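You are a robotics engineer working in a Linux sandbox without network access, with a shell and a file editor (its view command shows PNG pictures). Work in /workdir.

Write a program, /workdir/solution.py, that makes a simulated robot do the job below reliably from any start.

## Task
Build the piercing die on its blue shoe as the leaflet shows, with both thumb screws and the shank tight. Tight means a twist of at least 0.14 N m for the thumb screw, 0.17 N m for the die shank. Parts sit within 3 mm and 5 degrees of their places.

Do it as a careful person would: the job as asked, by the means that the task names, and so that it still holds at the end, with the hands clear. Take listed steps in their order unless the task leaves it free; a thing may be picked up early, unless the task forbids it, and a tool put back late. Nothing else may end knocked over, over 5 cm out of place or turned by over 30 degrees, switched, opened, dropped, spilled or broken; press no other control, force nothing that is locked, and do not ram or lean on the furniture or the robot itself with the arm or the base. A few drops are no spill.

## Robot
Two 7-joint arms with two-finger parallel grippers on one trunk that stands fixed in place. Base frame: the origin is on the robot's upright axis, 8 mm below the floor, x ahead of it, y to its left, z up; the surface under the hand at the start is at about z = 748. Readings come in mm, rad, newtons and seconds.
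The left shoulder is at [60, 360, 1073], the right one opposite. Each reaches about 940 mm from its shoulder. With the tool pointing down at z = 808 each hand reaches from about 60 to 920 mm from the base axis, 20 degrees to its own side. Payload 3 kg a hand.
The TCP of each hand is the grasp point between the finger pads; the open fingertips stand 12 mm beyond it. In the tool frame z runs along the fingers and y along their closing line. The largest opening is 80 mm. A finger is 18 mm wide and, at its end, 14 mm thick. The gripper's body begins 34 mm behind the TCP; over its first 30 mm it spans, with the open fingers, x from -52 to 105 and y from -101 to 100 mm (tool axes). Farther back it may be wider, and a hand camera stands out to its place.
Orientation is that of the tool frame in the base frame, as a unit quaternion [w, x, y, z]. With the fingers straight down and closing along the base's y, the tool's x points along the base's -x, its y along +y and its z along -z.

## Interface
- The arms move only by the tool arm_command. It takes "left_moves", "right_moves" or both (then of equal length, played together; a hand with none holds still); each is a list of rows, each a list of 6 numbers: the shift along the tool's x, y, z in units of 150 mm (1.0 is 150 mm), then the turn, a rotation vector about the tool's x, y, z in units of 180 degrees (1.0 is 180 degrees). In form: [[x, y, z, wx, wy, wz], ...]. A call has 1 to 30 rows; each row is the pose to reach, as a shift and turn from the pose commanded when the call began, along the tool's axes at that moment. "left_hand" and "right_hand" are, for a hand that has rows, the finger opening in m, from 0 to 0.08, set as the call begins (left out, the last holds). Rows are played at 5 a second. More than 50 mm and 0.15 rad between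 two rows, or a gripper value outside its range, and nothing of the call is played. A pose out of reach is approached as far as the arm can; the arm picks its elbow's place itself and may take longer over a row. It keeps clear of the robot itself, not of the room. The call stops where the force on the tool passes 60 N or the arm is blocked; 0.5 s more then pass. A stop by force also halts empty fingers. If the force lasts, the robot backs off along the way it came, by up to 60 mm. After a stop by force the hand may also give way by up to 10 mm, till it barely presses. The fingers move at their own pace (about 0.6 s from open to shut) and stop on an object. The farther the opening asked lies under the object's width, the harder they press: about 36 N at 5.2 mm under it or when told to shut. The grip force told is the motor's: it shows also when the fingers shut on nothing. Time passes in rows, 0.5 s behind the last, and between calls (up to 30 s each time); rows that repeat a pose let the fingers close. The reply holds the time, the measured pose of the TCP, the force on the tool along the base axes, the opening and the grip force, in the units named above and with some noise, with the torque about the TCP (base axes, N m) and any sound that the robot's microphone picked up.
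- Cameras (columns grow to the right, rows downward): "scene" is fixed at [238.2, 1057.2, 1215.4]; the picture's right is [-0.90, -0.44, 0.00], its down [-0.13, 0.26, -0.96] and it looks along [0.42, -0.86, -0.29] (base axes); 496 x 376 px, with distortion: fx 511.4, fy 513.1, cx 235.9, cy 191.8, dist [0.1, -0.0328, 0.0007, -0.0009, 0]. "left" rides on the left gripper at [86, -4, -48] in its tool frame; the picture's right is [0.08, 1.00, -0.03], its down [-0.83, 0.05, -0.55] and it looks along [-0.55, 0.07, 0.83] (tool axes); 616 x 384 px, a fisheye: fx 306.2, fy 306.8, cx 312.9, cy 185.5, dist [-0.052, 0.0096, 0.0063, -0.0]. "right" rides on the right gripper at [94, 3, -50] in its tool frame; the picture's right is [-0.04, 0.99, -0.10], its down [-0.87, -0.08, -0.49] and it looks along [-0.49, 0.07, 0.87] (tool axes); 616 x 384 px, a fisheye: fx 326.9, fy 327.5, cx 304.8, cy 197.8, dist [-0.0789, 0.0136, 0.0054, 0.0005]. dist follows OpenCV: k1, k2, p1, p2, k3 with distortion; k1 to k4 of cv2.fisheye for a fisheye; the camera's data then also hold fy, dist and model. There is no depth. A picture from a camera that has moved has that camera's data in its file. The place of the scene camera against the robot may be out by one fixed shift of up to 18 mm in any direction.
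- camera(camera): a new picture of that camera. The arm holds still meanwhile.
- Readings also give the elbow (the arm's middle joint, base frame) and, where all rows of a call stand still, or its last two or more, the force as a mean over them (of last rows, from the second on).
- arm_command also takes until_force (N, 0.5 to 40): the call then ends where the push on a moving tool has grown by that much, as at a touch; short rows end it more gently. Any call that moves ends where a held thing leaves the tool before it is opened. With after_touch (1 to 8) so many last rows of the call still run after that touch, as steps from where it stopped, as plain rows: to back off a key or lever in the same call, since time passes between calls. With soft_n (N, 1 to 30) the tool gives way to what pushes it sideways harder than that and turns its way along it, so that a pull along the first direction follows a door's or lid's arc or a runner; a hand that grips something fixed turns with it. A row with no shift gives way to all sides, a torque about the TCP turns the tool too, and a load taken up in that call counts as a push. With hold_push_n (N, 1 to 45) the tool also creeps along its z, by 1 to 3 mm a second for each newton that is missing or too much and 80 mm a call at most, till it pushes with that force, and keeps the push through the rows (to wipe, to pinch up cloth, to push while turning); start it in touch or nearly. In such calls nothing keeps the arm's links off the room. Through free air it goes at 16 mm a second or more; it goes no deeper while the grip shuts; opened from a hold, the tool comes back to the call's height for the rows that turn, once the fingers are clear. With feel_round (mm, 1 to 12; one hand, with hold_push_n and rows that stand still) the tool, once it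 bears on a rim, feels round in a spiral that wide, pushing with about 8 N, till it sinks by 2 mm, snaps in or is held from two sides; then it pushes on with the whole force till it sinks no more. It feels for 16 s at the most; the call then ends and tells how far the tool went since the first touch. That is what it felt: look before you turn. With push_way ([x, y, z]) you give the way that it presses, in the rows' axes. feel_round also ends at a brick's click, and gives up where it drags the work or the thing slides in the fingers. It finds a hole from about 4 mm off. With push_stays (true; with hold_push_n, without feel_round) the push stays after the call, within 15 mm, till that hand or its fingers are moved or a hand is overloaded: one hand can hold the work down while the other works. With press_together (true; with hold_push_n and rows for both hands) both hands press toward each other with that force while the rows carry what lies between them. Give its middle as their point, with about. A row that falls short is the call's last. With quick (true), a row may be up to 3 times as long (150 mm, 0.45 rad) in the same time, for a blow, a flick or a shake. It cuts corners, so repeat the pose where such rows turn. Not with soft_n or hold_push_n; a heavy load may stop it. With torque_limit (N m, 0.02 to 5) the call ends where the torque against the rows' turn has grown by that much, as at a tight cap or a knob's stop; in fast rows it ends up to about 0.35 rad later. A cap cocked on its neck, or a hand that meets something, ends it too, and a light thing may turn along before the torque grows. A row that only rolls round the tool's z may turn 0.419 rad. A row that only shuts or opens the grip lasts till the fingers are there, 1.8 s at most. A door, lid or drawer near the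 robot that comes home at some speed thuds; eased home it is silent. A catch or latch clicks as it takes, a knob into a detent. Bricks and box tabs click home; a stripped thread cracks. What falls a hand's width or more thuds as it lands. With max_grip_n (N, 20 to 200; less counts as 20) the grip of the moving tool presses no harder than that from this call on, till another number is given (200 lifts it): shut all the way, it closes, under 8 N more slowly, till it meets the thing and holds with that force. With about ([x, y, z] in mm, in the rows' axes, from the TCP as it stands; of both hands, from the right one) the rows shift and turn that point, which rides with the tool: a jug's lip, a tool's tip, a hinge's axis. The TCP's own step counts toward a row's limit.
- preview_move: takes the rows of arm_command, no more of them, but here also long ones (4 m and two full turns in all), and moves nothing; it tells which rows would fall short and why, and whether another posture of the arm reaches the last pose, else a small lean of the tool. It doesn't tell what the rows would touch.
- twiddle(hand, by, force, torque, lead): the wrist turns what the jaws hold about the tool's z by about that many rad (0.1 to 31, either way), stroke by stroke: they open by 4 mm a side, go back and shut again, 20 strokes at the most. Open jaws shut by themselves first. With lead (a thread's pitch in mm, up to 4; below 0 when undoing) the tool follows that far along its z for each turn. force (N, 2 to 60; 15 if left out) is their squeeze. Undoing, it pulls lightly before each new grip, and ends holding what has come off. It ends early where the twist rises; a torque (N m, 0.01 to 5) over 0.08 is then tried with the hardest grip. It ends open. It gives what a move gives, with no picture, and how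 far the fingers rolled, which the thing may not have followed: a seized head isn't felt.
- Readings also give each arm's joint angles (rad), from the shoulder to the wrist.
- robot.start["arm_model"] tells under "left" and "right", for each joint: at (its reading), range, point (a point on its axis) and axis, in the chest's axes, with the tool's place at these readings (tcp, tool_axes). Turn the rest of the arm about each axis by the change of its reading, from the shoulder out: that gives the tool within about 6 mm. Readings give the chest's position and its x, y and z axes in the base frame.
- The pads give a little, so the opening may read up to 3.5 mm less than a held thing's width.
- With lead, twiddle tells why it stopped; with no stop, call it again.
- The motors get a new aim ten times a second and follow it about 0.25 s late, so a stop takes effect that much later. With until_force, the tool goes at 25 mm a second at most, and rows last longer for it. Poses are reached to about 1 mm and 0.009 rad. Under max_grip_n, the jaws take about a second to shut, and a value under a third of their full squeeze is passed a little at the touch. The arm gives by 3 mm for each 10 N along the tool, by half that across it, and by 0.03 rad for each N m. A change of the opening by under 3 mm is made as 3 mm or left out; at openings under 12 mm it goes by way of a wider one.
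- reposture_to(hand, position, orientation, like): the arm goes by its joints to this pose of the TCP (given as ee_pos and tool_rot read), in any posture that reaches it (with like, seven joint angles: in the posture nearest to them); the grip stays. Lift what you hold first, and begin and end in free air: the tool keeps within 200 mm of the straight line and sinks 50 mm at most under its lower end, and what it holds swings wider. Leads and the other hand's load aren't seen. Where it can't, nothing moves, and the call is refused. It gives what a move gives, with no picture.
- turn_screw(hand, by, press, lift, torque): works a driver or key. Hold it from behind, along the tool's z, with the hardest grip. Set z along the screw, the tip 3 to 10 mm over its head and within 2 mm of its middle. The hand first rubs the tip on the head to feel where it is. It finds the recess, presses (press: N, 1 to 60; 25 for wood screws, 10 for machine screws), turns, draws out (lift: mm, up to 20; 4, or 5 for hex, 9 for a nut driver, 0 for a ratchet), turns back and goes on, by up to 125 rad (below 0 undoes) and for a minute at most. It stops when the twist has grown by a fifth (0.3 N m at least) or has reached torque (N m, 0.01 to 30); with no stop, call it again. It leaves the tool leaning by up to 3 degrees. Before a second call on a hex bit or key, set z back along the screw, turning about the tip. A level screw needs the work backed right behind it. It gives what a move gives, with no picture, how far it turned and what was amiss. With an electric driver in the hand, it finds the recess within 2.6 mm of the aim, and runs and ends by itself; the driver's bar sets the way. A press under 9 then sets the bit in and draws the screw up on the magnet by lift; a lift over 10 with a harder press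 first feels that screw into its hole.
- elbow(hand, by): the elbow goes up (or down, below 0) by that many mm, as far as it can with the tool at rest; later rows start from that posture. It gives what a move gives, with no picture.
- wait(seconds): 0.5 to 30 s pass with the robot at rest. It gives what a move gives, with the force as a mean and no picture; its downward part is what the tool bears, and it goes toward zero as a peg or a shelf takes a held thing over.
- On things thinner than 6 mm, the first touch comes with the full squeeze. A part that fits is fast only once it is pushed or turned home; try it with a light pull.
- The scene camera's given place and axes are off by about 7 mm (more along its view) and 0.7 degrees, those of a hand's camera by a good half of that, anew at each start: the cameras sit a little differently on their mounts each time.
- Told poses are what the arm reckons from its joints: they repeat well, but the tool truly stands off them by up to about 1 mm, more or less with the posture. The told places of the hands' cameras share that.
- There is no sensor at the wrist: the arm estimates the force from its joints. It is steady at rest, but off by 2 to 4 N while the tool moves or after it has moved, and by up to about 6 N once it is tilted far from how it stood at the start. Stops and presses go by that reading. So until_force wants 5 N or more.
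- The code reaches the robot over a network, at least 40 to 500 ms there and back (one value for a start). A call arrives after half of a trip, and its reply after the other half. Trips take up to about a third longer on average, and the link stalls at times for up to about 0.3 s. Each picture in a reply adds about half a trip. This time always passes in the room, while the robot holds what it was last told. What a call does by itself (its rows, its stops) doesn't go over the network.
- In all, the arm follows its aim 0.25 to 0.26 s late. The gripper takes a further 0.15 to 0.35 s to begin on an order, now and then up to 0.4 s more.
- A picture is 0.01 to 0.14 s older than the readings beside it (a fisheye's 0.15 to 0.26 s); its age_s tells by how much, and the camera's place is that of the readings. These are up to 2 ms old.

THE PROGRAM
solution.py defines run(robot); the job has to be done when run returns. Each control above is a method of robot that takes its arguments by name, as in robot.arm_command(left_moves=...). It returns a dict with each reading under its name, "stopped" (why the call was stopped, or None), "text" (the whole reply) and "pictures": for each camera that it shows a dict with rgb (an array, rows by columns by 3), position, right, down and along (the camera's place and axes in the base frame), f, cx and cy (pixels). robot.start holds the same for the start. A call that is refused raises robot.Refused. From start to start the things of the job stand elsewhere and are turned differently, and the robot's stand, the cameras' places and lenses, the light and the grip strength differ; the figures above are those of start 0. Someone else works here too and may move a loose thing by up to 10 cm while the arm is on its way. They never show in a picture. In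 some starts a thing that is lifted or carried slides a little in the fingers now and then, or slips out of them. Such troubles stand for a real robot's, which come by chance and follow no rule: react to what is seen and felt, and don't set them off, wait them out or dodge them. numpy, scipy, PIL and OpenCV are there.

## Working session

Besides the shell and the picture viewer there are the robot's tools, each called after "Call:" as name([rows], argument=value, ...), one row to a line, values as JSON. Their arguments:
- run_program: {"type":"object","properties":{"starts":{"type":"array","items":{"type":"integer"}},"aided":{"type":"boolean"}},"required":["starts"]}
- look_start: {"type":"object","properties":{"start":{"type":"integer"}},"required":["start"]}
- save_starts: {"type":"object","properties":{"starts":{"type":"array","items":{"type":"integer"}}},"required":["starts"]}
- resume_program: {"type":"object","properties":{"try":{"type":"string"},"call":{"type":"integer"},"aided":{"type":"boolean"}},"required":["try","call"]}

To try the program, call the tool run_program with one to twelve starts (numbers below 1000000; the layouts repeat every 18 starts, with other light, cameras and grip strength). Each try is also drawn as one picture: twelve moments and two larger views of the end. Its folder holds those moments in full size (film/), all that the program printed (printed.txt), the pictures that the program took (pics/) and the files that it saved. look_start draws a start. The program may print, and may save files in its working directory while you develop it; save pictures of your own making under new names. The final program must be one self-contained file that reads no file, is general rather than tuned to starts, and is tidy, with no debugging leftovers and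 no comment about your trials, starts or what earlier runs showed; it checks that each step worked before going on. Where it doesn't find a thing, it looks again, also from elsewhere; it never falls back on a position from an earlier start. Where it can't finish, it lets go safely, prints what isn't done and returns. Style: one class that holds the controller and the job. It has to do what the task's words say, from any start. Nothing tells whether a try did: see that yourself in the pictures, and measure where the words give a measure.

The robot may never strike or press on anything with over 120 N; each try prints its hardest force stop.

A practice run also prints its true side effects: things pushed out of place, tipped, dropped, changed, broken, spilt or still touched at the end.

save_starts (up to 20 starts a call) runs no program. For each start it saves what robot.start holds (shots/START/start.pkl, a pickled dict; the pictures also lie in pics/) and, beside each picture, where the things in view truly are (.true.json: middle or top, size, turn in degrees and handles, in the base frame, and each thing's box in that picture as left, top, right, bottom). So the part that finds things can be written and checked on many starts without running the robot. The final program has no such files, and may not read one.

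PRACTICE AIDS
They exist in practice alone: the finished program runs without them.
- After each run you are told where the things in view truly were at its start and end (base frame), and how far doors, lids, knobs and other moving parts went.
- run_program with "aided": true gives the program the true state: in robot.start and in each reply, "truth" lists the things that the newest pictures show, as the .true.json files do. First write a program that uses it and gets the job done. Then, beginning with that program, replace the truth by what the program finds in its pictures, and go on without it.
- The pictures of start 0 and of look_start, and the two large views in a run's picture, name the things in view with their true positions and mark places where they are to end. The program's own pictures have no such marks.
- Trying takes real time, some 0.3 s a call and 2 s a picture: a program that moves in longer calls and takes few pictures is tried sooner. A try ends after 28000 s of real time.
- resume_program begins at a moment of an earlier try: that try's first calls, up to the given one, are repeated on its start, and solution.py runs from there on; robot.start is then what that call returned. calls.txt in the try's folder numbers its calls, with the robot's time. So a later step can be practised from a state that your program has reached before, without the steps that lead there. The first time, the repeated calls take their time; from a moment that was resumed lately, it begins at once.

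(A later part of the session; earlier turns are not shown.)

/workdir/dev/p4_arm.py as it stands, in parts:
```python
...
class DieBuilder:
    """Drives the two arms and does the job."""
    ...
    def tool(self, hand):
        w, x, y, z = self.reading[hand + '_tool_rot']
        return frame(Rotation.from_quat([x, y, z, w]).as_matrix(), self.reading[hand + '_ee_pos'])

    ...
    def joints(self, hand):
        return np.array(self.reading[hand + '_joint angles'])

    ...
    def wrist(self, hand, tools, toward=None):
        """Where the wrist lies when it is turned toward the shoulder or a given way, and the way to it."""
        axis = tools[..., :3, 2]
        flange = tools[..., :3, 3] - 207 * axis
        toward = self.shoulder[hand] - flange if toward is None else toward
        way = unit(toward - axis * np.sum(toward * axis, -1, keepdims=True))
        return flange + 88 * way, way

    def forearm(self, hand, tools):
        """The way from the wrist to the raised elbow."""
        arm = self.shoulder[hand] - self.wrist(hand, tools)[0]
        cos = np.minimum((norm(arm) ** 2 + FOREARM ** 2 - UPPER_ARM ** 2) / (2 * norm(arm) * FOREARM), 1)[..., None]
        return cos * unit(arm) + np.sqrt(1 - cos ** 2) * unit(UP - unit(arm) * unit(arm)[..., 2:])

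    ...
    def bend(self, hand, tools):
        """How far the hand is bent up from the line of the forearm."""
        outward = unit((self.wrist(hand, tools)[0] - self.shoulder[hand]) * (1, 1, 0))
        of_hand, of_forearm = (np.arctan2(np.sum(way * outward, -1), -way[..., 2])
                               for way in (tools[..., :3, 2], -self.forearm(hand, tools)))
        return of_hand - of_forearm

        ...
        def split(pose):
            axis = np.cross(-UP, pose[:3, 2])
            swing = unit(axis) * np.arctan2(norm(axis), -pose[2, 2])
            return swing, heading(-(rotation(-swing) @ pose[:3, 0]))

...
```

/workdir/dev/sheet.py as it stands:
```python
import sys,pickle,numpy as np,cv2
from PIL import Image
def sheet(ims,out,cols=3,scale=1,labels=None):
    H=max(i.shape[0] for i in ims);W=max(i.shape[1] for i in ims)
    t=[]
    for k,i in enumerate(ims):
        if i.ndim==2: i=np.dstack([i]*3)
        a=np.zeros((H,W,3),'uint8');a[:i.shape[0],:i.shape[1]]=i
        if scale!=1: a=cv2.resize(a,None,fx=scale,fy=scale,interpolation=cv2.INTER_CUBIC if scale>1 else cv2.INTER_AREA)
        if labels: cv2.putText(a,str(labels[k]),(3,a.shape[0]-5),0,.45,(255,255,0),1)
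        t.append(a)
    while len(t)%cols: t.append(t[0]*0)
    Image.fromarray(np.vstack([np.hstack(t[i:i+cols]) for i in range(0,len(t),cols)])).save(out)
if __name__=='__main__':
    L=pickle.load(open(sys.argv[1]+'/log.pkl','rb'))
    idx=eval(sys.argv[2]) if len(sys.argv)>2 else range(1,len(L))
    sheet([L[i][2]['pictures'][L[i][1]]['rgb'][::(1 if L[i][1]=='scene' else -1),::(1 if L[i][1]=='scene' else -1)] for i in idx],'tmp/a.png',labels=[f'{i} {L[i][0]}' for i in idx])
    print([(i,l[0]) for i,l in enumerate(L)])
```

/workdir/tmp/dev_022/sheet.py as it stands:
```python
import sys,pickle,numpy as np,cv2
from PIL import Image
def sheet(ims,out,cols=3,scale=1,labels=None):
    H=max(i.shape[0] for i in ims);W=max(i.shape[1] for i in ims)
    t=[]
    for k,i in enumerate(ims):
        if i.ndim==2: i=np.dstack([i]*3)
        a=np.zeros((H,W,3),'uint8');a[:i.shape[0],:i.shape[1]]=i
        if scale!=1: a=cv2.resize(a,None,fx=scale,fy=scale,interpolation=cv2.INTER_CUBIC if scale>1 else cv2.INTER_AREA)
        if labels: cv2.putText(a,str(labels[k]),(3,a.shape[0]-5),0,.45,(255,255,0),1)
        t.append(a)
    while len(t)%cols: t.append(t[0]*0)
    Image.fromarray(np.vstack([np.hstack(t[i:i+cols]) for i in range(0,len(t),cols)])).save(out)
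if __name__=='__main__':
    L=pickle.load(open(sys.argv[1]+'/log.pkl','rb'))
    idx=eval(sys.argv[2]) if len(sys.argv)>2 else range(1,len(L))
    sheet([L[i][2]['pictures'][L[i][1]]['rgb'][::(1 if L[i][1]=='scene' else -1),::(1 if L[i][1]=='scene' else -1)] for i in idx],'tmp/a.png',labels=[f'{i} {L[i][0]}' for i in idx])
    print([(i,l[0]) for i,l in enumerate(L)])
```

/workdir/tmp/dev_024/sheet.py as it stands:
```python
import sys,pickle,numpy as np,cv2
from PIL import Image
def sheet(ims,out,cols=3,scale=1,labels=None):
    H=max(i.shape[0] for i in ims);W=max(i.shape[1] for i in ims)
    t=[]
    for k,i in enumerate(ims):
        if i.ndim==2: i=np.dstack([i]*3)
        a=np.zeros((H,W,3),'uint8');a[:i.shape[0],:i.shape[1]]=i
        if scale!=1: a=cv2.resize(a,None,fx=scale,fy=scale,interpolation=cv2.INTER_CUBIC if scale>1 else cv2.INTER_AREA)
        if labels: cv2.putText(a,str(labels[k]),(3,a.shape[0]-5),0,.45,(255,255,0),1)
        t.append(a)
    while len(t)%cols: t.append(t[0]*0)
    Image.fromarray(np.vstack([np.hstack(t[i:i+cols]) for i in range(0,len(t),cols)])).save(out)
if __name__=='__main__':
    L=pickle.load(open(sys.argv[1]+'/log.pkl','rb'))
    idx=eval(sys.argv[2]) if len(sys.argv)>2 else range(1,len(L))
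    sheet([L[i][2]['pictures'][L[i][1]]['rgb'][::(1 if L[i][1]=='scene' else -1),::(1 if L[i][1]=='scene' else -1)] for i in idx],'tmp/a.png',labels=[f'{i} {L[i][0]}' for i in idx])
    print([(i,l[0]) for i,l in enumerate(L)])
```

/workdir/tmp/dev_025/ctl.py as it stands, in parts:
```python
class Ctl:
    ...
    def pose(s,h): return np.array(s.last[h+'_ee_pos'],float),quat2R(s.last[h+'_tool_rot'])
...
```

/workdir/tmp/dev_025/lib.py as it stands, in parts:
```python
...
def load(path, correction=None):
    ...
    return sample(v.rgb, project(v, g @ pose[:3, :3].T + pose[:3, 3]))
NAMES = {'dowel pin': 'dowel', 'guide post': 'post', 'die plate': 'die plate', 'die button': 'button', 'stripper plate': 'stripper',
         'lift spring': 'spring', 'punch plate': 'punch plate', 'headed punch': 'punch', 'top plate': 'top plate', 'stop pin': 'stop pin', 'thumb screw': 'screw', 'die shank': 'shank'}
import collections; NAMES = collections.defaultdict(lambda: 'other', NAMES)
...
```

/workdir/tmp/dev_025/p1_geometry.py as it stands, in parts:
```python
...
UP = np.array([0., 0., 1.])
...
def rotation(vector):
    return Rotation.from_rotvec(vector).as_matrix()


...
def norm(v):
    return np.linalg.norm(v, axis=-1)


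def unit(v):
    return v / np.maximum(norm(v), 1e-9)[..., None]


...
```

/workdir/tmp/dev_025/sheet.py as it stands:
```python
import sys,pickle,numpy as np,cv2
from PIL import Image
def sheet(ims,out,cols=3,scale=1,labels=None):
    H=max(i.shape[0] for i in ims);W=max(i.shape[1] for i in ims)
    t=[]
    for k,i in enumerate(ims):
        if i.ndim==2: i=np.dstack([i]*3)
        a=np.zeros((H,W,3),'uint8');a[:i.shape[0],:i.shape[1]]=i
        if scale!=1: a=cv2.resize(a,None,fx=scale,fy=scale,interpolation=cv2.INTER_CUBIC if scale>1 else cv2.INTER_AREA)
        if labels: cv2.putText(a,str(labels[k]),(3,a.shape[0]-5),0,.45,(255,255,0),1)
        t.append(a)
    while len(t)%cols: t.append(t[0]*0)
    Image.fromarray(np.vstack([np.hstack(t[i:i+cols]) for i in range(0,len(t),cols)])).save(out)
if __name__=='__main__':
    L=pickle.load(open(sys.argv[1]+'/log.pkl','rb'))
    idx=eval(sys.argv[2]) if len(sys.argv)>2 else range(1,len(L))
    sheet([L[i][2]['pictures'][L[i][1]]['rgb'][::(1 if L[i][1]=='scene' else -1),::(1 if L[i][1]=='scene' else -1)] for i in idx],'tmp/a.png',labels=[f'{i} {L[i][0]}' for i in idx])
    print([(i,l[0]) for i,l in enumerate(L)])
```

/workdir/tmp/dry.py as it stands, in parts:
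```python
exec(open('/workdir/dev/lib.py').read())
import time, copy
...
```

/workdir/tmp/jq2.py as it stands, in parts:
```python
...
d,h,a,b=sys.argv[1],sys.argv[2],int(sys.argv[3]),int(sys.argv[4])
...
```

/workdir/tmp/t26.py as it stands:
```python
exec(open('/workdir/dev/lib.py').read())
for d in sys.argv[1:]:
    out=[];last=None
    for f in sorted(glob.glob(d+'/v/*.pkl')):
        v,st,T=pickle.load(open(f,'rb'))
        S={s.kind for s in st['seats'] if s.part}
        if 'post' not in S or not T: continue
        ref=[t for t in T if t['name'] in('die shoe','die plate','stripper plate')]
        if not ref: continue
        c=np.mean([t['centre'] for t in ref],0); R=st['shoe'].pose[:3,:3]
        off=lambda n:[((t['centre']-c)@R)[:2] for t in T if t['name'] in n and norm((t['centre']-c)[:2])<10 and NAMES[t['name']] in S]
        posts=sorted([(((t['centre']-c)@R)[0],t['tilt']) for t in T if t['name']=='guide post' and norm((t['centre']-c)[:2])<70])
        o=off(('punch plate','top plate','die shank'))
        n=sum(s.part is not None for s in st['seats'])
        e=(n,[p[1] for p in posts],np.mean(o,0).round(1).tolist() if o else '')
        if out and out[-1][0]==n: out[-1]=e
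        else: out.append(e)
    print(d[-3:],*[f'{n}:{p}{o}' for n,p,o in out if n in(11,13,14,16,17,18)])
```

```bash
cd /workdir; ./hard 026 | cut -c1-260; grep -E "FAILURE|Traceback|SLID shoe|UNREACHED|REPOSTURE|MISSED" runs/026*/log.txt | cut -c1-170; cat runs/026*/printed.txt; python tmp/t26.py runs/026*
```

```text
026_start249:152  {'left_moves': 16} t299.9 [799.1, 126.5, 778.1] F[-2.2, 1.7, 1.9] gap 53.2 0.1 q7 -1.546 stopped in row 7 (left hand):   limit at 60 N 
026_start254:145  {'left_moves': 2} t249.8 [730.9, 69.7, 777.0] F[-0.1, 1.6, 3.5] gap 54.0 0.2 q7 -2.075 stopped in row 2 (left hand):   limit at 60 N 
026_start257:222  {'right_moves': 4} t400.4 [705.5, -5.1, 776.2] F[-0.3, 0.5, 0.8] gap 57.7 0.1 q7 -1.866 stopped in row 2 (right hand):   limit at 60 N 
026_start264:205  {'right_moves': 2} t418.3 [709.5, -174.8, 768.6] F[1.9, -1.4, 2.1] gap 57.8 0.0 q7 -1.56 stopped in row 2 (right hand):   limit at 60 N 
026_start265:261  {'right_moves': 2} t503.3 [677.2, -146.8, 781.4] F[1.4, 0.8, 3.2] gap 52.9 0.0 q7 -1.669 stopped in row 2 (right hand):   limit at 60 N 
026_start265:1030  {'right_moves': 4, 'until_force': 10} t2114.7 [789.9, -159.2, 808.1] F[0.7, 0.9, 1.4] gap 33.1 0.1 q7 -2.443 the right forearm leant on something, up to 63 N | stopped in row 4 (rig
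026_start265:1031  {'right_moves': 4} t2116.2 [788.8, -160.4, 844.7] F[3.1, 1.3, 1.0] gap 33.1 0.0 q7 -2.457 the right forearm leant on something, up to 16 N
runs/026_start248/log.txt:[152 t258 r279] SLID shoe [-1.26 -0.51  0.  ] 0.307
runs/026_start248/log.txt:[254 t414 r429] REPOSTURE right [-1.15 -0.44  0.6   2.58  0.3   0.95 -0.78]
runs/026_start248/log.txt:[797 t1549 r1873] FAILURE the top plate is no longer where it was
runs/026_start248/log.txt:[917 t1728 r2059] FAILURE the top plate is not seen in its place
runs/026_start248/log.txt:[967 t1906 r2404] SLID shoe [ 7.84  3.44 -0.  ] 8.712
runs/026_start249/log.txt:[188 t354 r346] SLID shoe [-6.48 -3.55  0.  ] -0.583
runs/026_start249/log.txt:[424 t728 r783] REPOSTURE left [-1.1  -0.42  0.55  2.58  0.27  0.95 -0.74]
runs/026_start249/log.txt:[1036 t2160 r2691] SLID shoe [ 7.96  1.54 -0.  ] -0.202
runs/026_start250/log.txt:[239 t416 r434] SLID shoe [ 5.62 -0.46  0.  ] -0.795
runs/026_start250/log.txt:[414 t674 r714] FAILURE the fingers did not get the button
runs/026_start250/log.txt:[457 t740 r811] FAILURE the button stands 6 mm proud
runs/026_start250/log.txt:[687 t1365 r1672] FAILURE the punch plate slipped out of the fingers
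runs/026_start250/log.txt:[740 t1443 r1758] FAILURE the top plate is still in the way
runs/026_start250/log.txt:[1017 t1858 r2286] REPOSTURE left [-1.06 -0.41  0.51  2.58  0.24  0.94 -0.73]
runs/026_start250/log.txt:[1168 t2196 r2838] SLID shoe [11.53 10.92 -0.  ] 0.127
runs/026_start254/log.txt:[51 t71 r72] UNREACHED right [ 409.8 -569.9 1023. ] [ 0.  0. -1.] [-1.  0.  0.] 356.589 -0.245 [ 0.32  1.12  0.53  0.84 -0.5   1.28 -3.12]
runs/026_start254/log.txt:[51 t71 r72] REPOSTURE right [ 0.32  1.12  0.53  0.84 -0.5   1.28 -3.12]
runs/026_start254/log.txt:[168 t283 r293] SLID shoe [ 1.16 -0.25  0.  ] -0.347
runs/026_start254/log.txt:[580 t1238 r1500] FAILURE the punch plate is still in the way
runs/026_start254/log.txt:[737 t1485 r1761] FAILURE the punch plate slipped out of the fingers
runs/026_start254/log.txt:[1006 t2011 r2530] SLID shoe [-1.88  7.98  0.  ] 0.266
runs/026_start256/log.txt:[241 t432 r460] SLID shoe [ 0.53 -1.59  0.  ] 0.020
runs/026_start256/log.txt:[341 t598 r622] REPOSTURE right [-1.11 -0.43  0.56  2.58  0.28  0.95 -0.76]
runs/026_start256/log.txt:[647 t1435 r1858] FAILURE the top plate is still in the way
runs/026_start256/log.txt:[1038 t2253 r3060] SLID shoe [ 1.36 12.52 -0.  ] -0.001
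runs/026_start257/log.txt:[229 t408 r432] SLID shoe [ 2.6  -9.41 -0.  ] -0.050
runs/026_start257/log.txt:[383 t661 r711] FAILURE the button stands 6 mm proud
runs/026_start257/log.txt:[395 t682 r746] FAILURE the button stands 3 mm proud
runs/026_start257/log.txt:[625 t1169 r1405] UNREACHED left [ 410.1  570.1 1022.9] [ 0.  0. -1.] [-1.  0.  0.] 356.589 0.245 [ 0.84  1.01 -0.08  1.26  2.07 -0.53 -1.49]
runs/026_start257/log.txt:[625 t1169 r1405] REPOSTURE left [ 0.84  1.01 -0.08  1.26  2.07 -0.53 -1.49]
runs/026_start257/log.txt:[698 t1421 r1703] FAILURE the post slipped out of the fingers
runs/026_start257/log.txt:[1038 t1950 r2332] FAILURE the top plate is not seen in its place
runs/026_start257/log.txt:[1119 t2231 r2838] SLID shoe [ 2.02  8.91 -0.  ] -0.387
runs/026_start264/log.txt:[152 t318 r347] FAILURE the die plate is still in the way
runs/026_start264/log.txt:[242 t488 r496] SLID shoe [ 0.63 -7.42  0.  ] 0.065
runs/026_start264/log.txt:[244 t497 r503] REPOSTURE right [-0.94 -0.4   0.4   2.58  0.19  0.93 -0.68]
runs/026_start264/log.txt:[313 t622 r611] REPOSTURE left [-1.11 -0.43  0.56  2.58  0.27  0.95 -0.75]
runs/026_start264/log.txt:[330 t650 r635] FAILURE the die plate is no longer where it was
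runs/026_start264/log.txt:[1066 t2466 r2897] SLID shoe [22.9  -2.54 -0.  ] 13.595
runs/026_start265/log.txt:[126 t250 r286] FAILURE the fingers did not get the screw
runs/026_start265/log.txt:[174 t357 r393] REPOSTURE left [-1.04 -0.41  0.49  2.58  0.24  0.93 -0.73]
runs/026_start265/log.txt:[284 t540 r553] SLID shoe [-0.16  1.67  0.  ] -0.096
runs/026_start265/log.txt:[1030 t2115 r2511] FAILURE the fingers met something over the shank
runs/026_start265/log.txt:[1157 t2465 r3103] SLID shoe [3.85 6.61 0.  ] -0.371
runs/026_start270/log.txt:[252 t498 r470] SLID shoe [-0.97 -0.12 -0.  ] 0.946
runs/026_start270/log.txt:[1099 t2426 r3002] SLID shoe [1.73 8.3  0.  ] 0.327
248 11:[0, 0] 13:[0, 0] 14:[0, 0][1.0, 0.5] 16:[0, 0][-0.0, 0.5] 17:[1, 1][-0.0, 1.5] 18:[0, 1][-0.0, 1.0]
249 11:[0, 0] 13:[0, 0] 14:[0, 0][0.8, 0.7] 16:[1, 2][-2.1, 0.8] 17:[1, 1][-2.1, 0.8] 18:[0, 1][-1.0, 1.1]
250 11:[0, 0] 13:[0, 0] 14:[2, 2][0.4, 2.0] 16:[2, 2][0.4, 2.0] 17:[2, 1][0.5, 2.4] 18:[1, 2][0.6, 2.0]
254 11:[0, 0] 13:[0, 0] 14:[0, 1][-0.8, 1.2] 16:[0, 1][-0.8, 1.2] 17:[0, 1][-0.3, 1.1] 18:[0, 0][0.0, 0.0]
256 11:[0, 0] 13:[0, 0] 14:[0, 0][0.0, 0.0] 16:[0, 0][0.0, 0.0] 17:[0, 0][0.0, 0.0] 18:[0, 0][0.3, -1.4]
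257 11:[0, 0] 13:[0, 0] 14:[0, 0][0.1, 1.1] 16:[0, 0][0.1, 1.1] 17:[1, 0][0.5, 1.3] 18:[1, 1][1.3, -0.6]
264 11:[0, 0] 13:[0, 0] 14:[0, 0][0.0, 0.0] 16:[0, 0][0.0, 0.0] 17:[0, 0][0.3, 0.4] 18:[1, 0][0.7, -0.7]
265 11:[0, 0] 13:[0, 0] 14:[1, 1][-0.7, 0.9] 16:[1, 1][-0.7, 0.9] 17:[2, 2][-1.4, 2.3] 18:[2, 1][-0.1, 0.5]
270 11:[0, 0] 13:[0, 0] 14:[0, 0][-0.2, 1.1] 16:[0, 0][0.5, -0.1] 17:[0, 0][0.5, -0.1] 18:[0, 1][0.5, -0.1]
```

```bash
cd /workdir && for d in runs/026*; do s=${d##*start}; echo -n "${d#runs/} L$((s%18)): "; awk '/CHECKPOINT dowel/{exit} /rubbed/{r=$0; sub(/.*rubbed /,"",r); gsub(/ +/," ",r); k="R"} /shoved/{r=""; k="S"} /located shoe/{if(k!=""){m=$0; sub(/.*located shoe \[/,"",m); split(m,a," "); printf "%s%s %.0f/%.0f; ", k, r, sqrt(a[1]^2+a[2]^2), $NF}; k=""} /located [^s]/{k=""}' $d/log.txt; echo; done | cut -c1-250
```

```text
026_start248 L14: R[10.5 -2.2 41.4] 38/-0; R[11.7 -4. 42.3] 24/-0; 
026_start249 L15: R[-2.2 1.7 1.9] 1/0; S 61/0; S 54/0; 
026_start250 L16: R[ 9.3 2.3 37.2] 26/3; R[15.9 1.2 40.6] 33/4; R[14. 3.5 38.1] 27/5; S 23/-4; S 48/-7; 
026_start254 L2: R[16.6 6.1 40.5] 35/1; R[3.4 1.6 2.8] 1/0; S 55/-0; 
026_start256 L4: R[11.2 1.3 38.6] 40/1; R[ 6.9 4.1 41.7] 40/-1; R[ 8.4 1.9 39. ] 39/-0; R[13.2 0.7 38.9] 41/0; 
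026_start257 L5: R[16.8 -0.6 38.3] 41/0; R[18.2 0.2 37.5] 40/-0; R[15. -0.5 38.9] 38/1; R[17.5 -1.9 40. ] 21/-1; 
026_start264 L12: R[ 2.6 -5.5 43.6] 43/-0; R[ 3.7 -3.4 5.1] 10/-1; S 21/0; S 70/0; 
026_start265 L13: R[ 7.4 0. 41.4] 38/-0; R[10.2 0.5 41. ] 38/-0; R[11.3 -1.4 44.2] 41/0; R[3.9 1.1 3.7] 4/-0; S 54/1; 
026_start270 L0: R[10.2 -1.2 38.3] 42/-0; R[ 7.7 -1.7 39.5] 40/-1; R[ 9. -1.8 36. ] 41/-0; R[11.6 1.3 40. ] 17/-0; 
```

```bash
cd /workdir && W=130 ./lgr runs/026_start254 140 146; W=130 ./lgr runs/026_start249 146 153;  W=170 ./lgr runs/026_start265 1012 1060 "stage|cand|preview|camera" | head -60
```

```text
awk: fatal: cannot open file `/workdir/runs/runs/026_start254/log.txt' for reading: No such file or directory
awk: fatal: cannot open file `/workdir/runs/runs/026_start249/log.txt' for reading: No such file or directory
awk: fatal: cannot open file `/workdir/runs/runs/026_start265/log.txt' for reading: No such file or directory
```

```bash
cd /workdir && sed -n '/CHECKPOINT shank/,$p' runs/026_start248/log.txt | grep -v "cand\|stage" | head -14 | cut -c1-150; sed -n '/CHECKPOINT shank/,$p' runs/026_start257/log.txt | grep -v "cand\|stage" | head -24 | cut -c1-150; grep -h "slab top plate" runs/02[456]*/log.txt | awk '{print int($7*20)/20}' | sort -n | uniq -c
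```

```text
[838 t1606 r1944] CHECKPOINT shank
[838 t1606 r1949] relay? shank None (np.float64(4.0172057639453955), np.float64(1.85634252452649))
[846 t1625 r1963] found shank 0.479 [602.85  -4.84 756.05] 0.000 0 
[846 t1625 r1963] confirm shank 0.693 [0.63 0.74] [602.87  -4.71 755.99] [ 0.02  0.13 -0.06]
[846 t1625 r1963] plan shank left 2.440 [ 0.   26.52  6.  ] [ 0. -0. -1.] [ 0.24  0.24 -0.94]
[849 t1628 r1966] confirm shank 0.711 [0.61 0.73 0.77] [602.63  -4.52 755.86] [-0.24  0.19 -0.14]
[853 t1635 r1970] grip 52.400 53.046 [ 0.49 26.52  6.14] [ 0.6 -1.3  1.2]
[857 t1644 r1979] set down shank [ 608.75 -208.25  756.16] [ 1.29 -0.29 -0.26]
[868 t1664 r1993] slab top plate 0.960 [703.66 -12.51 850.92] [-0.44  0.62 -0.78] -0.065
[875 t1675 r2003] found shank 0.480 [ 608.42 -209.86  756.48] 0.000 0 
[875 t1675 r2003] confirm shank 0.728 [0.66 0.78] [ 608.47 -209.79  756.52] [0.05 0.07 0.04]
[875 t1675 r2003] plan shank right 1.856 [-8.49 -0.   -2.12] [-0.5   0.5  -0.71] [ 0.36  0.61 -0.71]
[878 t1679 r2006] confirm shank 0.693 [0.66 0.78 0.6 ] [ 608.54 -209.73  756.54] [0.07 0.06 0.02]
[883 t1686 r2011] grip 22.400 23.266 [-8.8  -0.   -2.45] [ 0.6 -0.3  0.2]
[981 t1867 r2254] CHECKPOINT shank
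[989 t1883 r2265] slab top plate 0.899 [707.26  -9.07 851.41] [ 0.09 -1.03 -1.23] -23.306
[996 t1895 r2274] found shank 0.542 [713.08 389.4  752.13] 0.000 0 
[996 t1895 r2274] confirm shank 0.741 [0.65 0.82] [713.09 389.42 751.91] [ 0.01  0.01 -0.22]
[996 t1895 r2274] plan shank left 2.010 [-11.67   0.    -5.3 ] [-0.5  -0.5  -0.71] [ 0.42 -0.57 -0.71]
[999 t1898 r2278] confirm shank 0.762 [0.69 0.79 0.79] [713.04 389.44 751.79] [-0.05  0.02 -0.12]
[1003 t1905 r2281] grip 23.800 24.623 [-11.6    0.    -5.39] [ 0.  -3.   3.3]
[1007 t1913 r2291] slab top plate 0.861 [707.3   -9.01 851.49] [0.03 0.06 0.07] -23.350
[1007 t1913 r2291] in hand shank 0.800 0.846 [-0.56  0.31  0.67] 0.344
[1010 t1919 r2300] touch shank left 4.714 of 16.744 [-0.13  0.28  4.71] [ 1.5 -4.5  3. ]
[1014 t1924 r2306] SEATED shank 0.718 4.637 4.714 []
[1020 t1930 r2312] slab top plate 0.597 [705.39  -9.21 853.14] [-1.78 -0.48  1.66] -23.162
[1026 t1936 r2318] slab shoe 0.853 [706.04  -8.1  763.73] [ 0.87 -3.37 -0.28] -22.913
[1026 t1936 r2318] located shoe [-1.13  0.63  0.89] 0.436
[1032 t1943 r2325] slab top plate 0.609 [705.07  -8.8  853.25] [-0.97 -0.7   0.87] -23.183
[1038 t1950 r2332] slab shoe 0.876 [706.12  -8.16 763.77] [ 2.08 -2.06 -0.23] -22.965
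[1038 t1950 r2332] located shoe [ 0.08 -0.06  0.04] -0.052
[1038 t1950 r2332] FAILURE the top plate is not seen in its place
[1046 t1960 r2343] slab top plate 0.962 [707.41  -9.48 851.32] [ 1.29 -1.32 -1.1 ] -23.214
[1053 t2042 r2525] tw {'by': 31, 'force': 20, 'torque': 0.1} [-0.91  0.68  2.79] None 18.850 7 [('top p', [707.0, -9.0], np.float64(-38.7), 67.0)]
[1056 t2105 r2678] tw {'by': 31, 'force': 20, 'torque': 0.1} [-1.61  0.48  4.19] the twist at the wrist rose to the torque asked for 10.105 6 [('top p
[1059 t2120 r2715] tw {'by': 0.5, 'force': 60, 'torque': np.float64(0.2805)} [-2.01  0.78  5.19] the twist at the wrist rose to the torque asked for 0
[1067 t2130 r2723] slab top plate 0.890 [705.52  -9.43 851.2 ] [-1.89  0.05 -0.12] -23.511
[1068 t2130 r2724] SEATED shank 0.700 -0.512 0 []
      2 0.55
      3 0.6
      1 0.65
      2 0.7
      5 0.75
     13 0.8
     27 0.85
     30 0.9
     21 0.95
      3 1
```

```bash
cd /workdir && W=130 ./lgr 026_start254 140 146; W=130 ./lgr 026_start249 146 153;  W=170 ./lgr 026_start265 1012 1050 "stage|cand|preview|camera" | head -40; grep -E "^\[(89[0-9]|9[0-3][0-9]) " runs/026_start248/log.txt | grep "slab" | cut -c1-120; grep -h "slab top plate" runs/02[456]*/log.txt | awk '$7<0.76' | cut -c1-100
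```

```text
[142 t246] bear [-4.1 0.9 24.2] [729.1 69.9 776.9]
[143 t247] bear [-7.1 2.2 35.8] [729.1 69.9 776.9]
[144 t248] bear [-10.5 3.8 42.5] [729.1 69.9 776.9]
[145 t250] bear [-0.1 1.6 3.5] [730.9 69.7 777. ]
[146 t254] rubbed [3.4 1.6 2.8]
[148 t294] bear [-4.6 1.4 24.1] [800.3 127.7 777.7]
[149 t296] bear [ 4.4 -6.8 28.4] [802.4 126.4 777.8]
[150 t297] bear [-9.1 4.5 45. ] [803.3 126.2 777.9]
[151 t298] bear [ 4.6 -1.8 39.3] [803.5 126.1 777.9]
[152 t300] rubbed [-2.2 1.7 1.9]
[1019 t2097] slab top plate 0.94 [ 616.95 -139.17 852.7 ] [ 0.42 0.13 -0.17] -11.23
[1025 t2107] found shank 0.55 [ 774.21 -163.87 758.89] 0.00 0 
[1025 t2107] confirm shank 0.75 [0.73 0.75] [ 774.2 -163.73 758.95] [-0.01 0.14 0.07]
[1025 t2107] plan shank right 2.13 [-9.88 -0. -1.91] [ 0.61 0. -0.79] [ 0.29 0.74 -0.61]
[1028 t2111] confirm shank 0.71 [0.72 0.76 0.65] [ 774.18 -163.65 759.05] [-0.01 0.08 0.1 ]
[1030 t2115] FAILURE the fingers met something over the shank
[1032 t2118] relay? shank 8.12 ((3.31), (1.82))
[1038 t2133] found shank 0.48 [ 774.19 -164.51 758.55] 0.00 0 
[1038 t2133] confirm shank 0.72 [0.75 0.69] [ 774.28 -164.55 758.6 ] [ 0.09 -0.04 0.06]
[1038 t2133] plan shank right 1.48 [ 0. 26.49 3. ] [-0. 0. -1.] [ 0.12 0.12 -0.98]
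[1041 t2137] confirm shank 0.75 [0.74 0.7 0.8 ] [ 774.24 -164.43 758.73] [-0.04 0.12 0.13]
[1045 t2144] grip 52.40 52.97 [ 0.27 26.49 2.89] [0.2 1.6 2.5]
[1049 t2156] set down shank [631.27 90.83 758.58] [0.31 0. 0.27]
[899 t1709 r2040] slab top plate 0.601 [703.91 -13.21 851.14] [ 0.7  -0.1   0.06] -0.299
[905 t1716 r2047] slab shoe 0.837 [700.58 -13.06 767.02] [ 1.37 -3.94  0.15] -0.383
[911 t1722 r2052] slab top plate 0.557 [704.18 -12.67 850.79] [3.6  0.39 0.02] -0.323
[917 t1728 r2059] slab shoe 0.932 [700.33 -13.12 766.95] [ 1.75 -0.06  0.08] -0.495
[925 t1736 r2067] slab top plate 0.768 [704.2  -13.07 850.65] [ 3.87  0.05 -0.05] -0.184
[1050 t1967 r2309] slab top plate 0.657 [ 617.55 -109.94  857.69] [-1.4  -0.9   1.29] 0.917
[1071 t2091 r2592] slab top plate 0.620 [ 616.9  -110.1   857.98] [-0.65 -0.16  0.28] 1.902
[961 t1823 r2178] slab top plate 0.700 [721.84  18.71 854.89] [-0.42  1.72  0.37] -31.498
[926 t1684 r2046] slab top plate 0.742 [ 640.69 -122.38  844.89] [0.52 0.42 0.11] -25.890
[948 t1829 r2385] slab top plate 0.754 [ 640.27 -122.6   844.81] [-0.43 -0.22 -0.08] -26.199
[899 t1709 r2040] slab top plate 0.601 [703.91 -13.21 851.14] [ 0.7  -0.1   0.06] -0.299
[911 t1722 r2052] slab top plate 0.557 [704.18 -12.67 850.79] [3.6  0.39 0.02] -0.323
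[1020 t1930 r2312] slab top plate 0.597 [705.39  -9.21 853.14] [-1.78 -0.48  1.66] -23.162
[1032 t1943 r2325] slab top plate 0.609 [705.07  -8.8  853.25] [-0.97 -0.7   0.87] -23.183
```

```bash
cd /workdir && cat tmp/pv.py; python tmp/pv.py 026_start257 1017 1020 1029 1032 1043 1046; ls runs/026_start257/v | awk '$1>"1010" && $1<"1050"'
```

```text
import sys; sys.path.insert(0,'/workdir/dev')
import pickle, cv2, glob, numpy as np
from sheet import sheet
# pv.py RUN n1 n2 ... : the pictures at or just after those calls
ims=[]
for a in sys.argv[1:]:
    if '_' in a: d=a; fs=sorted(glob.glob(f'/workdir/runs/{d}/v/*.pkl')); continue
    f=next((f for f in fs if int(f[-8:-4])>=int(a)), fs[-1])
    v=pickle.load(open(f,'rb'))[0]; im=cv2.imdecode(v['rgb'],1); im=(255*(im/255.)**0.75).astype('uint8')
    cv2.putText(im,d[-3:]+':'+f[-8:-4],(5,20),0,0.6,(255,0,0),2); ims.append(im)
c=3 if len(ims)>4 else 2
while len(ims)%c: ims.append(0*ims[0])
cv2.imwrite('/workdir/tmp/pv.png',np.vstack([np.hstack(ims[i:i+c]) for i in range(0,len(ims),c)])[...,::-1])
1014.pkl
1017.pkl
1020.pkl
1023.pkl
1026.pkl
1029.pkl
1032.pkl
1035.pkl
1038.pkl
1043.pkl
1046.pkl
```

View /workdir/tmp/pv.png

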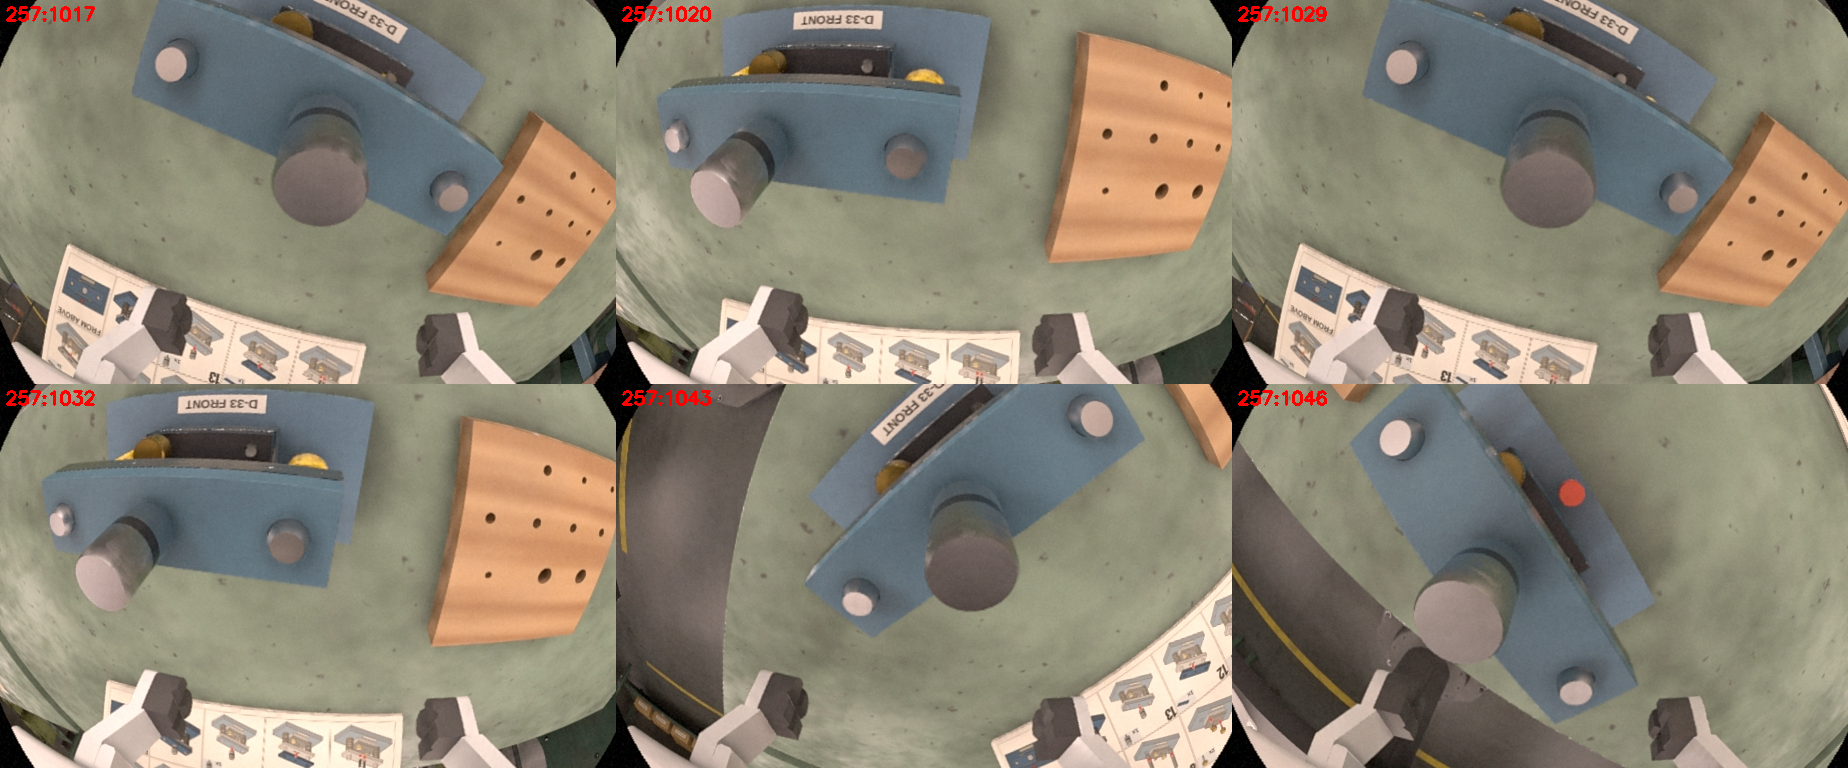

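```bash
cd /workdir && cat > tmp/t27.py <<'EOF'
exec(open('/workdir/dev/lib.py').read())
for d in sys.argv[1:]:
    out=[]
    for f in sorted(glob.glob(d+'/v/*.pkl'))[-45:]:
        v,st,T=pickle.load(open(f,'rb'))
        n=sum(s.part is not None for s in st['seats'])
        if n<17 or not T: continue
        c0=st['shoe'].pose[:3,3]; R=st['shoe'].pose[:3,:3]
        get=lambda *N:[np.array(t['centre']) for t in T if t['name'] in N and norm((t['centre']-c0)[:2])<150]
        lo=get('die shoe','die plate','stripper plate')
        for k in ('thumb screw','dowel pin'):
            if len(get(k))==2: lo+=get(k)
        hi=get('punch plate','top plate',*(['die shank'] if n==18 else []))
        if len(get('headed punch'))==2: hi+=get('headed punch')
        if len(lo)<2 or len(hi)<2: continue
        e=(n,np.mean(lo,0)[:2].round(0).tolist(),((np.mean(hi,0)-np.mean(lo,0))@R)[:2].round(1).tolist())
        if out and out[-1][0]==n and norm(np.subtract(out[-1][1],e[1]))<3 and norm(np.subtract(out[-1][2],e[2]))<.5: out[-1]=e
        else: out.append(e)
    print(d[-3:],*[f'{n}:{o}' for n,p,o in out])
EOF
python tmp/t27.py runs/026* runs/025* runs/024*; python - <<'EOF'
import pickle,glob
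exec(open('/workdir/dev/lib.py').read())
for n in (905,917,925):
    v,st,T=pickle.load(open(f'/workdir/runs/026_start248/v/{n:04d}.pkl','rb'))
    print([(t['name'],t['centre']) for t in T if t['name'] in ('die shoe','top plate','die plate','stripper plate')])
print(T[0])
EOF
```

```text
248 17:[-0.0, 1.5] 18:[-0.0, 1.5] 18:[-0.7, 0.5] 18:[-0.3, 0.7]
249 17:[-1.9, 0.7] 18:[-2.6, 0.3] 18:[-2.2, 0.7] 18:[-1.5, 0.8] 18:[-1.0, 0.5]
250 17:[0.3, 2.5] 18:[0.8, 2.4] 18:[0.4, 1.7] 18:[0.6, 1.7]
254 17:[-0.2, 1.3] 18:[0.6, 0.4] 18:[0.1, 0.2] 18:[-0.3, -0.2] 18:[0.0, 0.0]
256 17:[0.1, 0.2] 18:[0.1, 0.2] 18:[-0.1, -0.6] 18:[1.0, -0.3] 18:[0.4, -0.3] 18:[0.1, -0.3] 18:[0.5, -1.2]
257 17:[0.3, 1.2] 18:[0.5, 1.3] 18:[0.9, 0.4] 18:[1.3, 0.0] 18:[1.5, -0.4] 18:[1.5, -0.5] 18:[1.6, -0.7]
264 17:[0.0, 0.0] 18:[-0.2, 1.0] 18:[0.3, 0.4] 18:[0.6, -0.4] 18:[0.2, -0.1] 18:[0.5, 0.2] 18:[0.7, -0.4]
265 17:[-0.9, 1.9] 17:[-1.2, 2.3] 18:[-1.1, 2.1] 18:[-0.8, 1.1] 18:[-0.1, 0.5] 18:[-0.6, 0.4] 18:[-0.1, 0.5]
270 17:[0.6, 0.1] 18:[1.2, -0.4] 18:[0.5, -0.5] 18:[0.1, -1.1] 18:[0.7, -1.3] 18:[0.4, -0.4]
234 17:[-0.7, 0.4] 18:[-0.3, 0.9] 18:[-0.6, 0.5] 18:[-0.6, -0.1] 18:[0.3, -0.9] 18:[0.0, -0.8] 18:[3.1, 0.7] 18:[2.5, 0.6]
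237 17:[0.0, 1.2] 18:[1.0, 1.0] 18:[1.0, -0.0] 18:[1.0, 0.7] 18:[1.2, -0.3] 18:[1.0, -0.3] 18:[0.7, -0.3] 18:[-0.0, -0.7]
239 17:[0.3, -0.1] 18:[-0.1, 0.8] 18:[0.2, -0.5] 18:[0.6, -1.4] 18:[-0.1, -1.1] 18:[0.2, -1.0] 18:[0.1, -1.0] 18:[-0.2, -1.4]
242 17:[-0.6, -0.4] 18:[-1.1, -0.7] 18:[-0.4, -0.8] 18:[-0.0, -0.9] 18:[0.5, -0.9] 18:[0.5, -0.9]
243 17:[0.9, 0.9] 18:[0.3, 0.8] 18:[-0.2, -0.3] 18:[0.5, 0.0] 18:[0.3, -0.2] 18:[0.0, 0.0] 18:[0.5, -0.2]
244 17:[0.4, 1.7] 18:[0.3, 1.9] 18:[-0.0, 1.5] 18:[0.4, 1.5] 18:[2.7, 1.7] 18:[2.2, 1.4]
245 17:[-0.6, -1.0] 18:[-2.0, -0.1] 18:[-1.2, -0.5] 18:[-0.6, 0.5] 18:[-0.6, -0.1] 18:[-0.6, -0.4] 18:[-0.4, -0.3] 18:[-0.4, -0.3]
246 17:[-0.2, 0.4] 17:[-0.7, 0.2] 18:[-0.7, 0.2] 18:[-0.2, 0.4] 18:[-1.4, 0.5] 18:[-0.6, 1.3] 18:[-0.2, 0.4] 18:[-0.7, -0.1] 18:[1.5, 1.5] 18:[1.9, 1.1]
247 17:[-0.5, 0.6] 18:[-0.6, 0.8] 18:[-0.1, 0.9] 18:[-0.1, 0.5] 18:[-0.1, 0.5] 18:[0.3, 0.5] 18:[0.5, 0.2] 18:[1.4, 0.7]
216 17:[0.2, 1.0] 17:[1.9, 0.6] 17:[2.9, 0.4]
217 17:[-0.6, 0.4] 18:[-0.8, -0.0] 18:[0.2, -0.3] 18:[0.2, 0.2]
219 17:[0.0, 0.7] 18:[-1.0, 1.0] 18:[0.0, 0.4] 18:[-1.0, -0.8]
220 17:[-0.3, 0.5] 18:[-0.9, 0.9] 18:[-0.3, 0.5] 18:[-0.5, 0.6] 18:[-0.3, 0.5] 18:[-0.8, -0.4]
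221
222 17:[0.1, 1.0] 18:[0.8, 1.2] 18:[0.2, 0.2] 18:[0.8, 0.0] 18:[0.5, 0.1] 18:[0.6, 0.0] 18:[0.6, 1.0]
223 17:[0.2, -0.2] 18:[0.8, 0.1] 18:[0.5, -0.5] 18:[-0.4, -0.2] 18:[-0.5, 0.4] 18:[-0.2, 0.5] 18:[-0.2, 0.1] 18:[-0.0, 0.3]
233 17:[-0.0, 0.8] 18:[0.3, 1.2] 18:[-0.7, 1.2] 18:[-0.1, 0.5] 18:[-0.9, 0.5] 18:[0.0, 0.0] 18:[2.5, 0.0] 18:[2.1, 0.1]
[('die plate', [702.0, -13.0, 774.0]), ('stripper plate', [703.0, -13.0, 787.0]), ('top plate', [704.0, -13.0, 845.0])]
[('die plate', [702.0, -13.0, 774.0]), ('stripper plate', [703.0, -13.0, 787.0]), ('top plate', [704.0, -13.0, 845.0])]
[('die plate', [702.0, -13.0, 774.0]), ('stripper plate', [703.0, -13.0, 787.0]), ('top plate', [704.0, -13.0, 845.0])]
{'name': 'dowel pin', 'centre': [688.0, 14.0, 775.0], 'size': [7.0, 7.0, 38.0], 'yaw': -18.0, 'tilt': 0, 'foot_top_z': [756.0, 794.0]}
```

```bash
cd /workdir && cat tmp/jq2.py; cat > tmp/t28.py <<'EOF'
exec(open('/workdir/dev/lib.py').read())
S=pickle.load(open(glob.glob('/workdir/shots/*/start.pkl')[0],'rb'))
def fk(h,q,chest):
    m=S['arm_model'][h]; P=np.array(m['point'],float); A=np.array(m['axis'],float)
    for i in range(7):
        R=rotation(A[i]*(q[i]-m['at'][i]))
        P[i+1:]=(P[i+1:]-P[i])@R.T+P[i]; A[i+1:]=A[i+1:]@R.T
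    return P+chest,A
rows=[]
for d in sys.argv[1:]:
    for f in sorted(glob.glob(d+'/v/*.pkl')):
        v,st,T=pickle.load(open(f,'rb')); b=DieBuilder.__new__(DieBuilder); vars(b).update(st); h=v['hand']
        t=b.tool(h); q=b.joints(h); P,A=fk(h,q,np.array(st['reading']['chest position']))
        fo=b.forearm(h,t); w1=b.wrist(h,t,fo+.2*UP)[0]; w0=b.wrist(h,t)[0]
        tw=unit(fo+.2*UP); sing=norm(np.cross(tw,t[:3,2]))
        rows.append((norm(w1-P[5]),norm(w0-P[5]),sing,b.bend(h,t),q[4],q[5],w1[2]-P[5][2],w0[2]-P[5][2],d[-3:]+':'+f[-8:-4]))
rows.sort(reverse=True)
for r in rows[:25]: print(*[f'{x:7.2f}' for x in r[:-1]],r[-1])
print(len(rows),np.percentile([r[0] for r in rows],[50,90,99]),np.percentile([r[1] for r in rows],[50,90,99]),np.percentile([min(r[:2]) for r in rows],[50,90,99,100]))
EOF
python tmp/t28.py runs/026* runs/025*
```

```text
import sys,glob,pickle,numpy as np
np.set_printoptions(precision=2,suppress=True,linewidth=200)
d,h,a,b=sys.argv[1],sys.argv[2],int(sys.argv[3]),int(sys.argv[4])
for f in sorted(glob.glob(f'/workdir/runs/{d}/v/*.pkl')):
    n=int(f[-8:-4])
    if a<=n<=b:
        v,st,T=pickle.load(open(f,'rb')); r=st['reading']
        if v['hand']==h: print(n,np.array(r[h+'_joint angles']),np.array(r[h+'_elbow']).round(),v['tool'][:3,3].round(),v['tool'][:3,2],v['tool'][:3,0])
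 176.92   58.53    0.23    0.10    0.60   -0.33  117.26   -2.10 248:0436
 176.88   59.95    0.23    0.10    0.62   -0.32  116.25   -2.45 248:0430
 174.94   47.26    0.23    0.08    0.50   -0.28  116.96    2.78 270:0632
 174.72   46.28    0.24    0.09    0.49   -0.29  117.33    2.63 270:0638
 170.53   95.13    0.45    0.14   -1.16   -0.18  123.50   28.69 244:0626
 170.13   94.31    0.45    0.14   -1.14   -0.19  123.48   29.27 244:0633
 168.58  163.74    0.40   -0.03    2.07   -0.53   43.46  -32.81 257:0624
 168.43  164.61    0.40   -0.02    2.12   -0.50   43.08  -33.93 239:0603
 167.92   14.78    0.13   -0.02   -0.17   -0.18  113.82    1.07 246:0914
 167.55  165.20    0.40   -0.03    2.17   -0.50   40.05  -36.32 239:0597
 167.52  165.26    0.40   -0.04    2.12   -0.53   37.40  -37.53 257:0618
 167.26   14.13    0.13   -0.02   -0.17   -0.18  113.64    0.46 246:0920
 158.65   11.80    0.25    0.07   -0.13   -0.26  111.69    3.68 246:0590
 157.36   11.17    0.24    0.06   -0.12   -0.25  110.44    3.51 246:0584
 153.49   19.15    0.29    0.06    0.22   -0.23  106.30    6.12 254:0935
 151.89   18.02    0.29    0.05    0.23   -0.23  105.56    5.33 254:0941
 150.03   28.52    0.30    0.03    0.33   -0.19  103.13    9.47 234:0665
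 147.89   27.00    0.29    0.02    0.33   -0.18  101.42    8.27 234:0656
 139.00   46.31    0.41   -0.05    0.62   -0.04   94.54   19.81 243:0462
 138.83   45.39    0.41   -0.04    0.62   -0.05   95.03   19.60 243:0468
 134.58    7.36    0.23   -0.05    0.09   -0.13   90.64    2.63 257:1007
 132.42    7.12    0.23   -0.06    0.09   -0.12   88.76    2.49 257:1014
 129.78   10.96    0.43    0.08    0.13   -0.18  102.78    6.11 234:1154
 129.49   13.63    0.47    0.11    0.17   -0.20   90.90    7.88 250:0560
 128.51   10.59    0.43    0.07    0.13   -0.17  102.10    6.00 234:1161
3888 [ 8.8  23.44 99.34] [12.33 31.66 70.7 ] [  7.62  20.55  38.09 165.26]
```

```bash
cd /workdir && cat > tmp/t29.py <<'EOF'
exec(open('/workdir/tmp/t28.py').read().split('rows=[]')[0])
D=[]
for d in sys.argv[1:]:
    for f in sorted(glob.glob(d+'/v/*.pkl')):
        v,st,T=pickle.load(open(f,'rb')); b=DieBuilder.__new__(DieBuilder); vars(b).update(st); h=v['hand']
        t=b.tool(h); q=b.joints(h); P,A=fk(h,q,np.array(st['reading']['chest position']))
        D.append((t[:3,2],t[:3,3]-207*t[:3,2],b.forearm(h,t),b.wrist(h,t)[1],P[5],unit(b.shoulder[h]-t[:3,3]+207*t[:3,2]),q[[3,4,5]]))
ax,fl,fo,w0,W,sh,q=map(np.array,zip(*D)); pickle.dump((ax,fl,fo,w0,W,sh,q),open('/workdir/tmp/wr.pkl','wb'))
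EOF
python tmp/t29.py runs/026* runs/025* runs/024*; python - <<'EOF'
exec(open('/workdir/dev/lib.py').read())
ax,fl,fo,w0,W,sh,q=pickle.load(open('/workdir/tmp/wr.pkl','rb'))
pr=lambda t:unit(t-ax*np.sum(t*ax,-1,keepdims=True))
def rep(n,w):
    e=fl+88*w-W; print(n,np.percentile(norm(e),[50,90,98,99.5,100]).round(),'too high',np.percentile(e[:,2],[90,99,99.8,100]).round())
rep('w0',w0); w1=pr(fo+.2*UP); rep('w1',w1); rep('sign',w1*np.sign(np.sum(w1*w0,-1,keepdims=True)))
for a in (0.2,0,-.2,-.4):
  for k in (0,.3,.6,1): rep((a,k),pr(fo+a*UP+k*sh))
EOF
```

```text
w0 [ 13.  34.  70. 174. 176.] too high [ 1.  4. 18. 29.]
w1 [  9.  24.  82. 175. 177.] too high [  3.  59. 106. 124.]
sign [  9.  24.  76. 175. 176.] too high [  3.  43.  90. 124.]
(0.2, 0) [  9.  24.  82. 175. 177.] too high [  3.  59. 106. 124.]
(0.2, 0.3) [ 10.  25.  57. 175. 175.] too high [  1.  40.  75. 105.]
(0.2, 0.6) [ 10.  26.  52. 175. 176.] too high [ 1. 28. 57. 88.]
(0.2, 1) [ 11.  27.  53. 175. 176.] too high [ 1. 17. 43. 71.]
(0, 0) [ 10.  24.  62. 175. 176.] too high [  1.  43.  88. 112.]
(0, 0.3) [ 11.  26.  51. 175. 176.] too high [ 1. 28. 57. 88.]
(0, 0.6) [ 11.  28.  52. 175. 176.] too high [ 1. 17. 43. 72.]
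(0, 1) [ 12.  29.  55. 175. 176.] too high [ 1. 11. 36. 59.]
(-0.2, 0) [ 12.  27.  48. 175. 176.] too high [ 1. 27. 57. 89.]
(-0.2, 0.3) [ 12.  29.  52. 175. 176.] too high [ 1. 14. 42. 66.]
(-0.2, 0.6) [ 12.  30.  55. 175. 176.] too high [ 1.  9. 33. 55.]
(-0.2, 1) [ 12.  31.  60. 175. 176.] too high [ 1.  7. 29. 47.]
(-0.4, 0) [ 13.  32.  54. 175. 176.] too high [ 1.  8. 35. 58.]
(-0.4, 0.3) [ 13.  33.  59. 175. 176.] too high [ 1.  6. 28. 45.]
(-0.4, 0.6) [ 13.  33.  62. 175. 176.] too high [ 1.  5. 25. 40.]
(-0.4, 1) [ 13.  33.  64. 174. 176.] too high [ 1.  5. 24. 37.]
```

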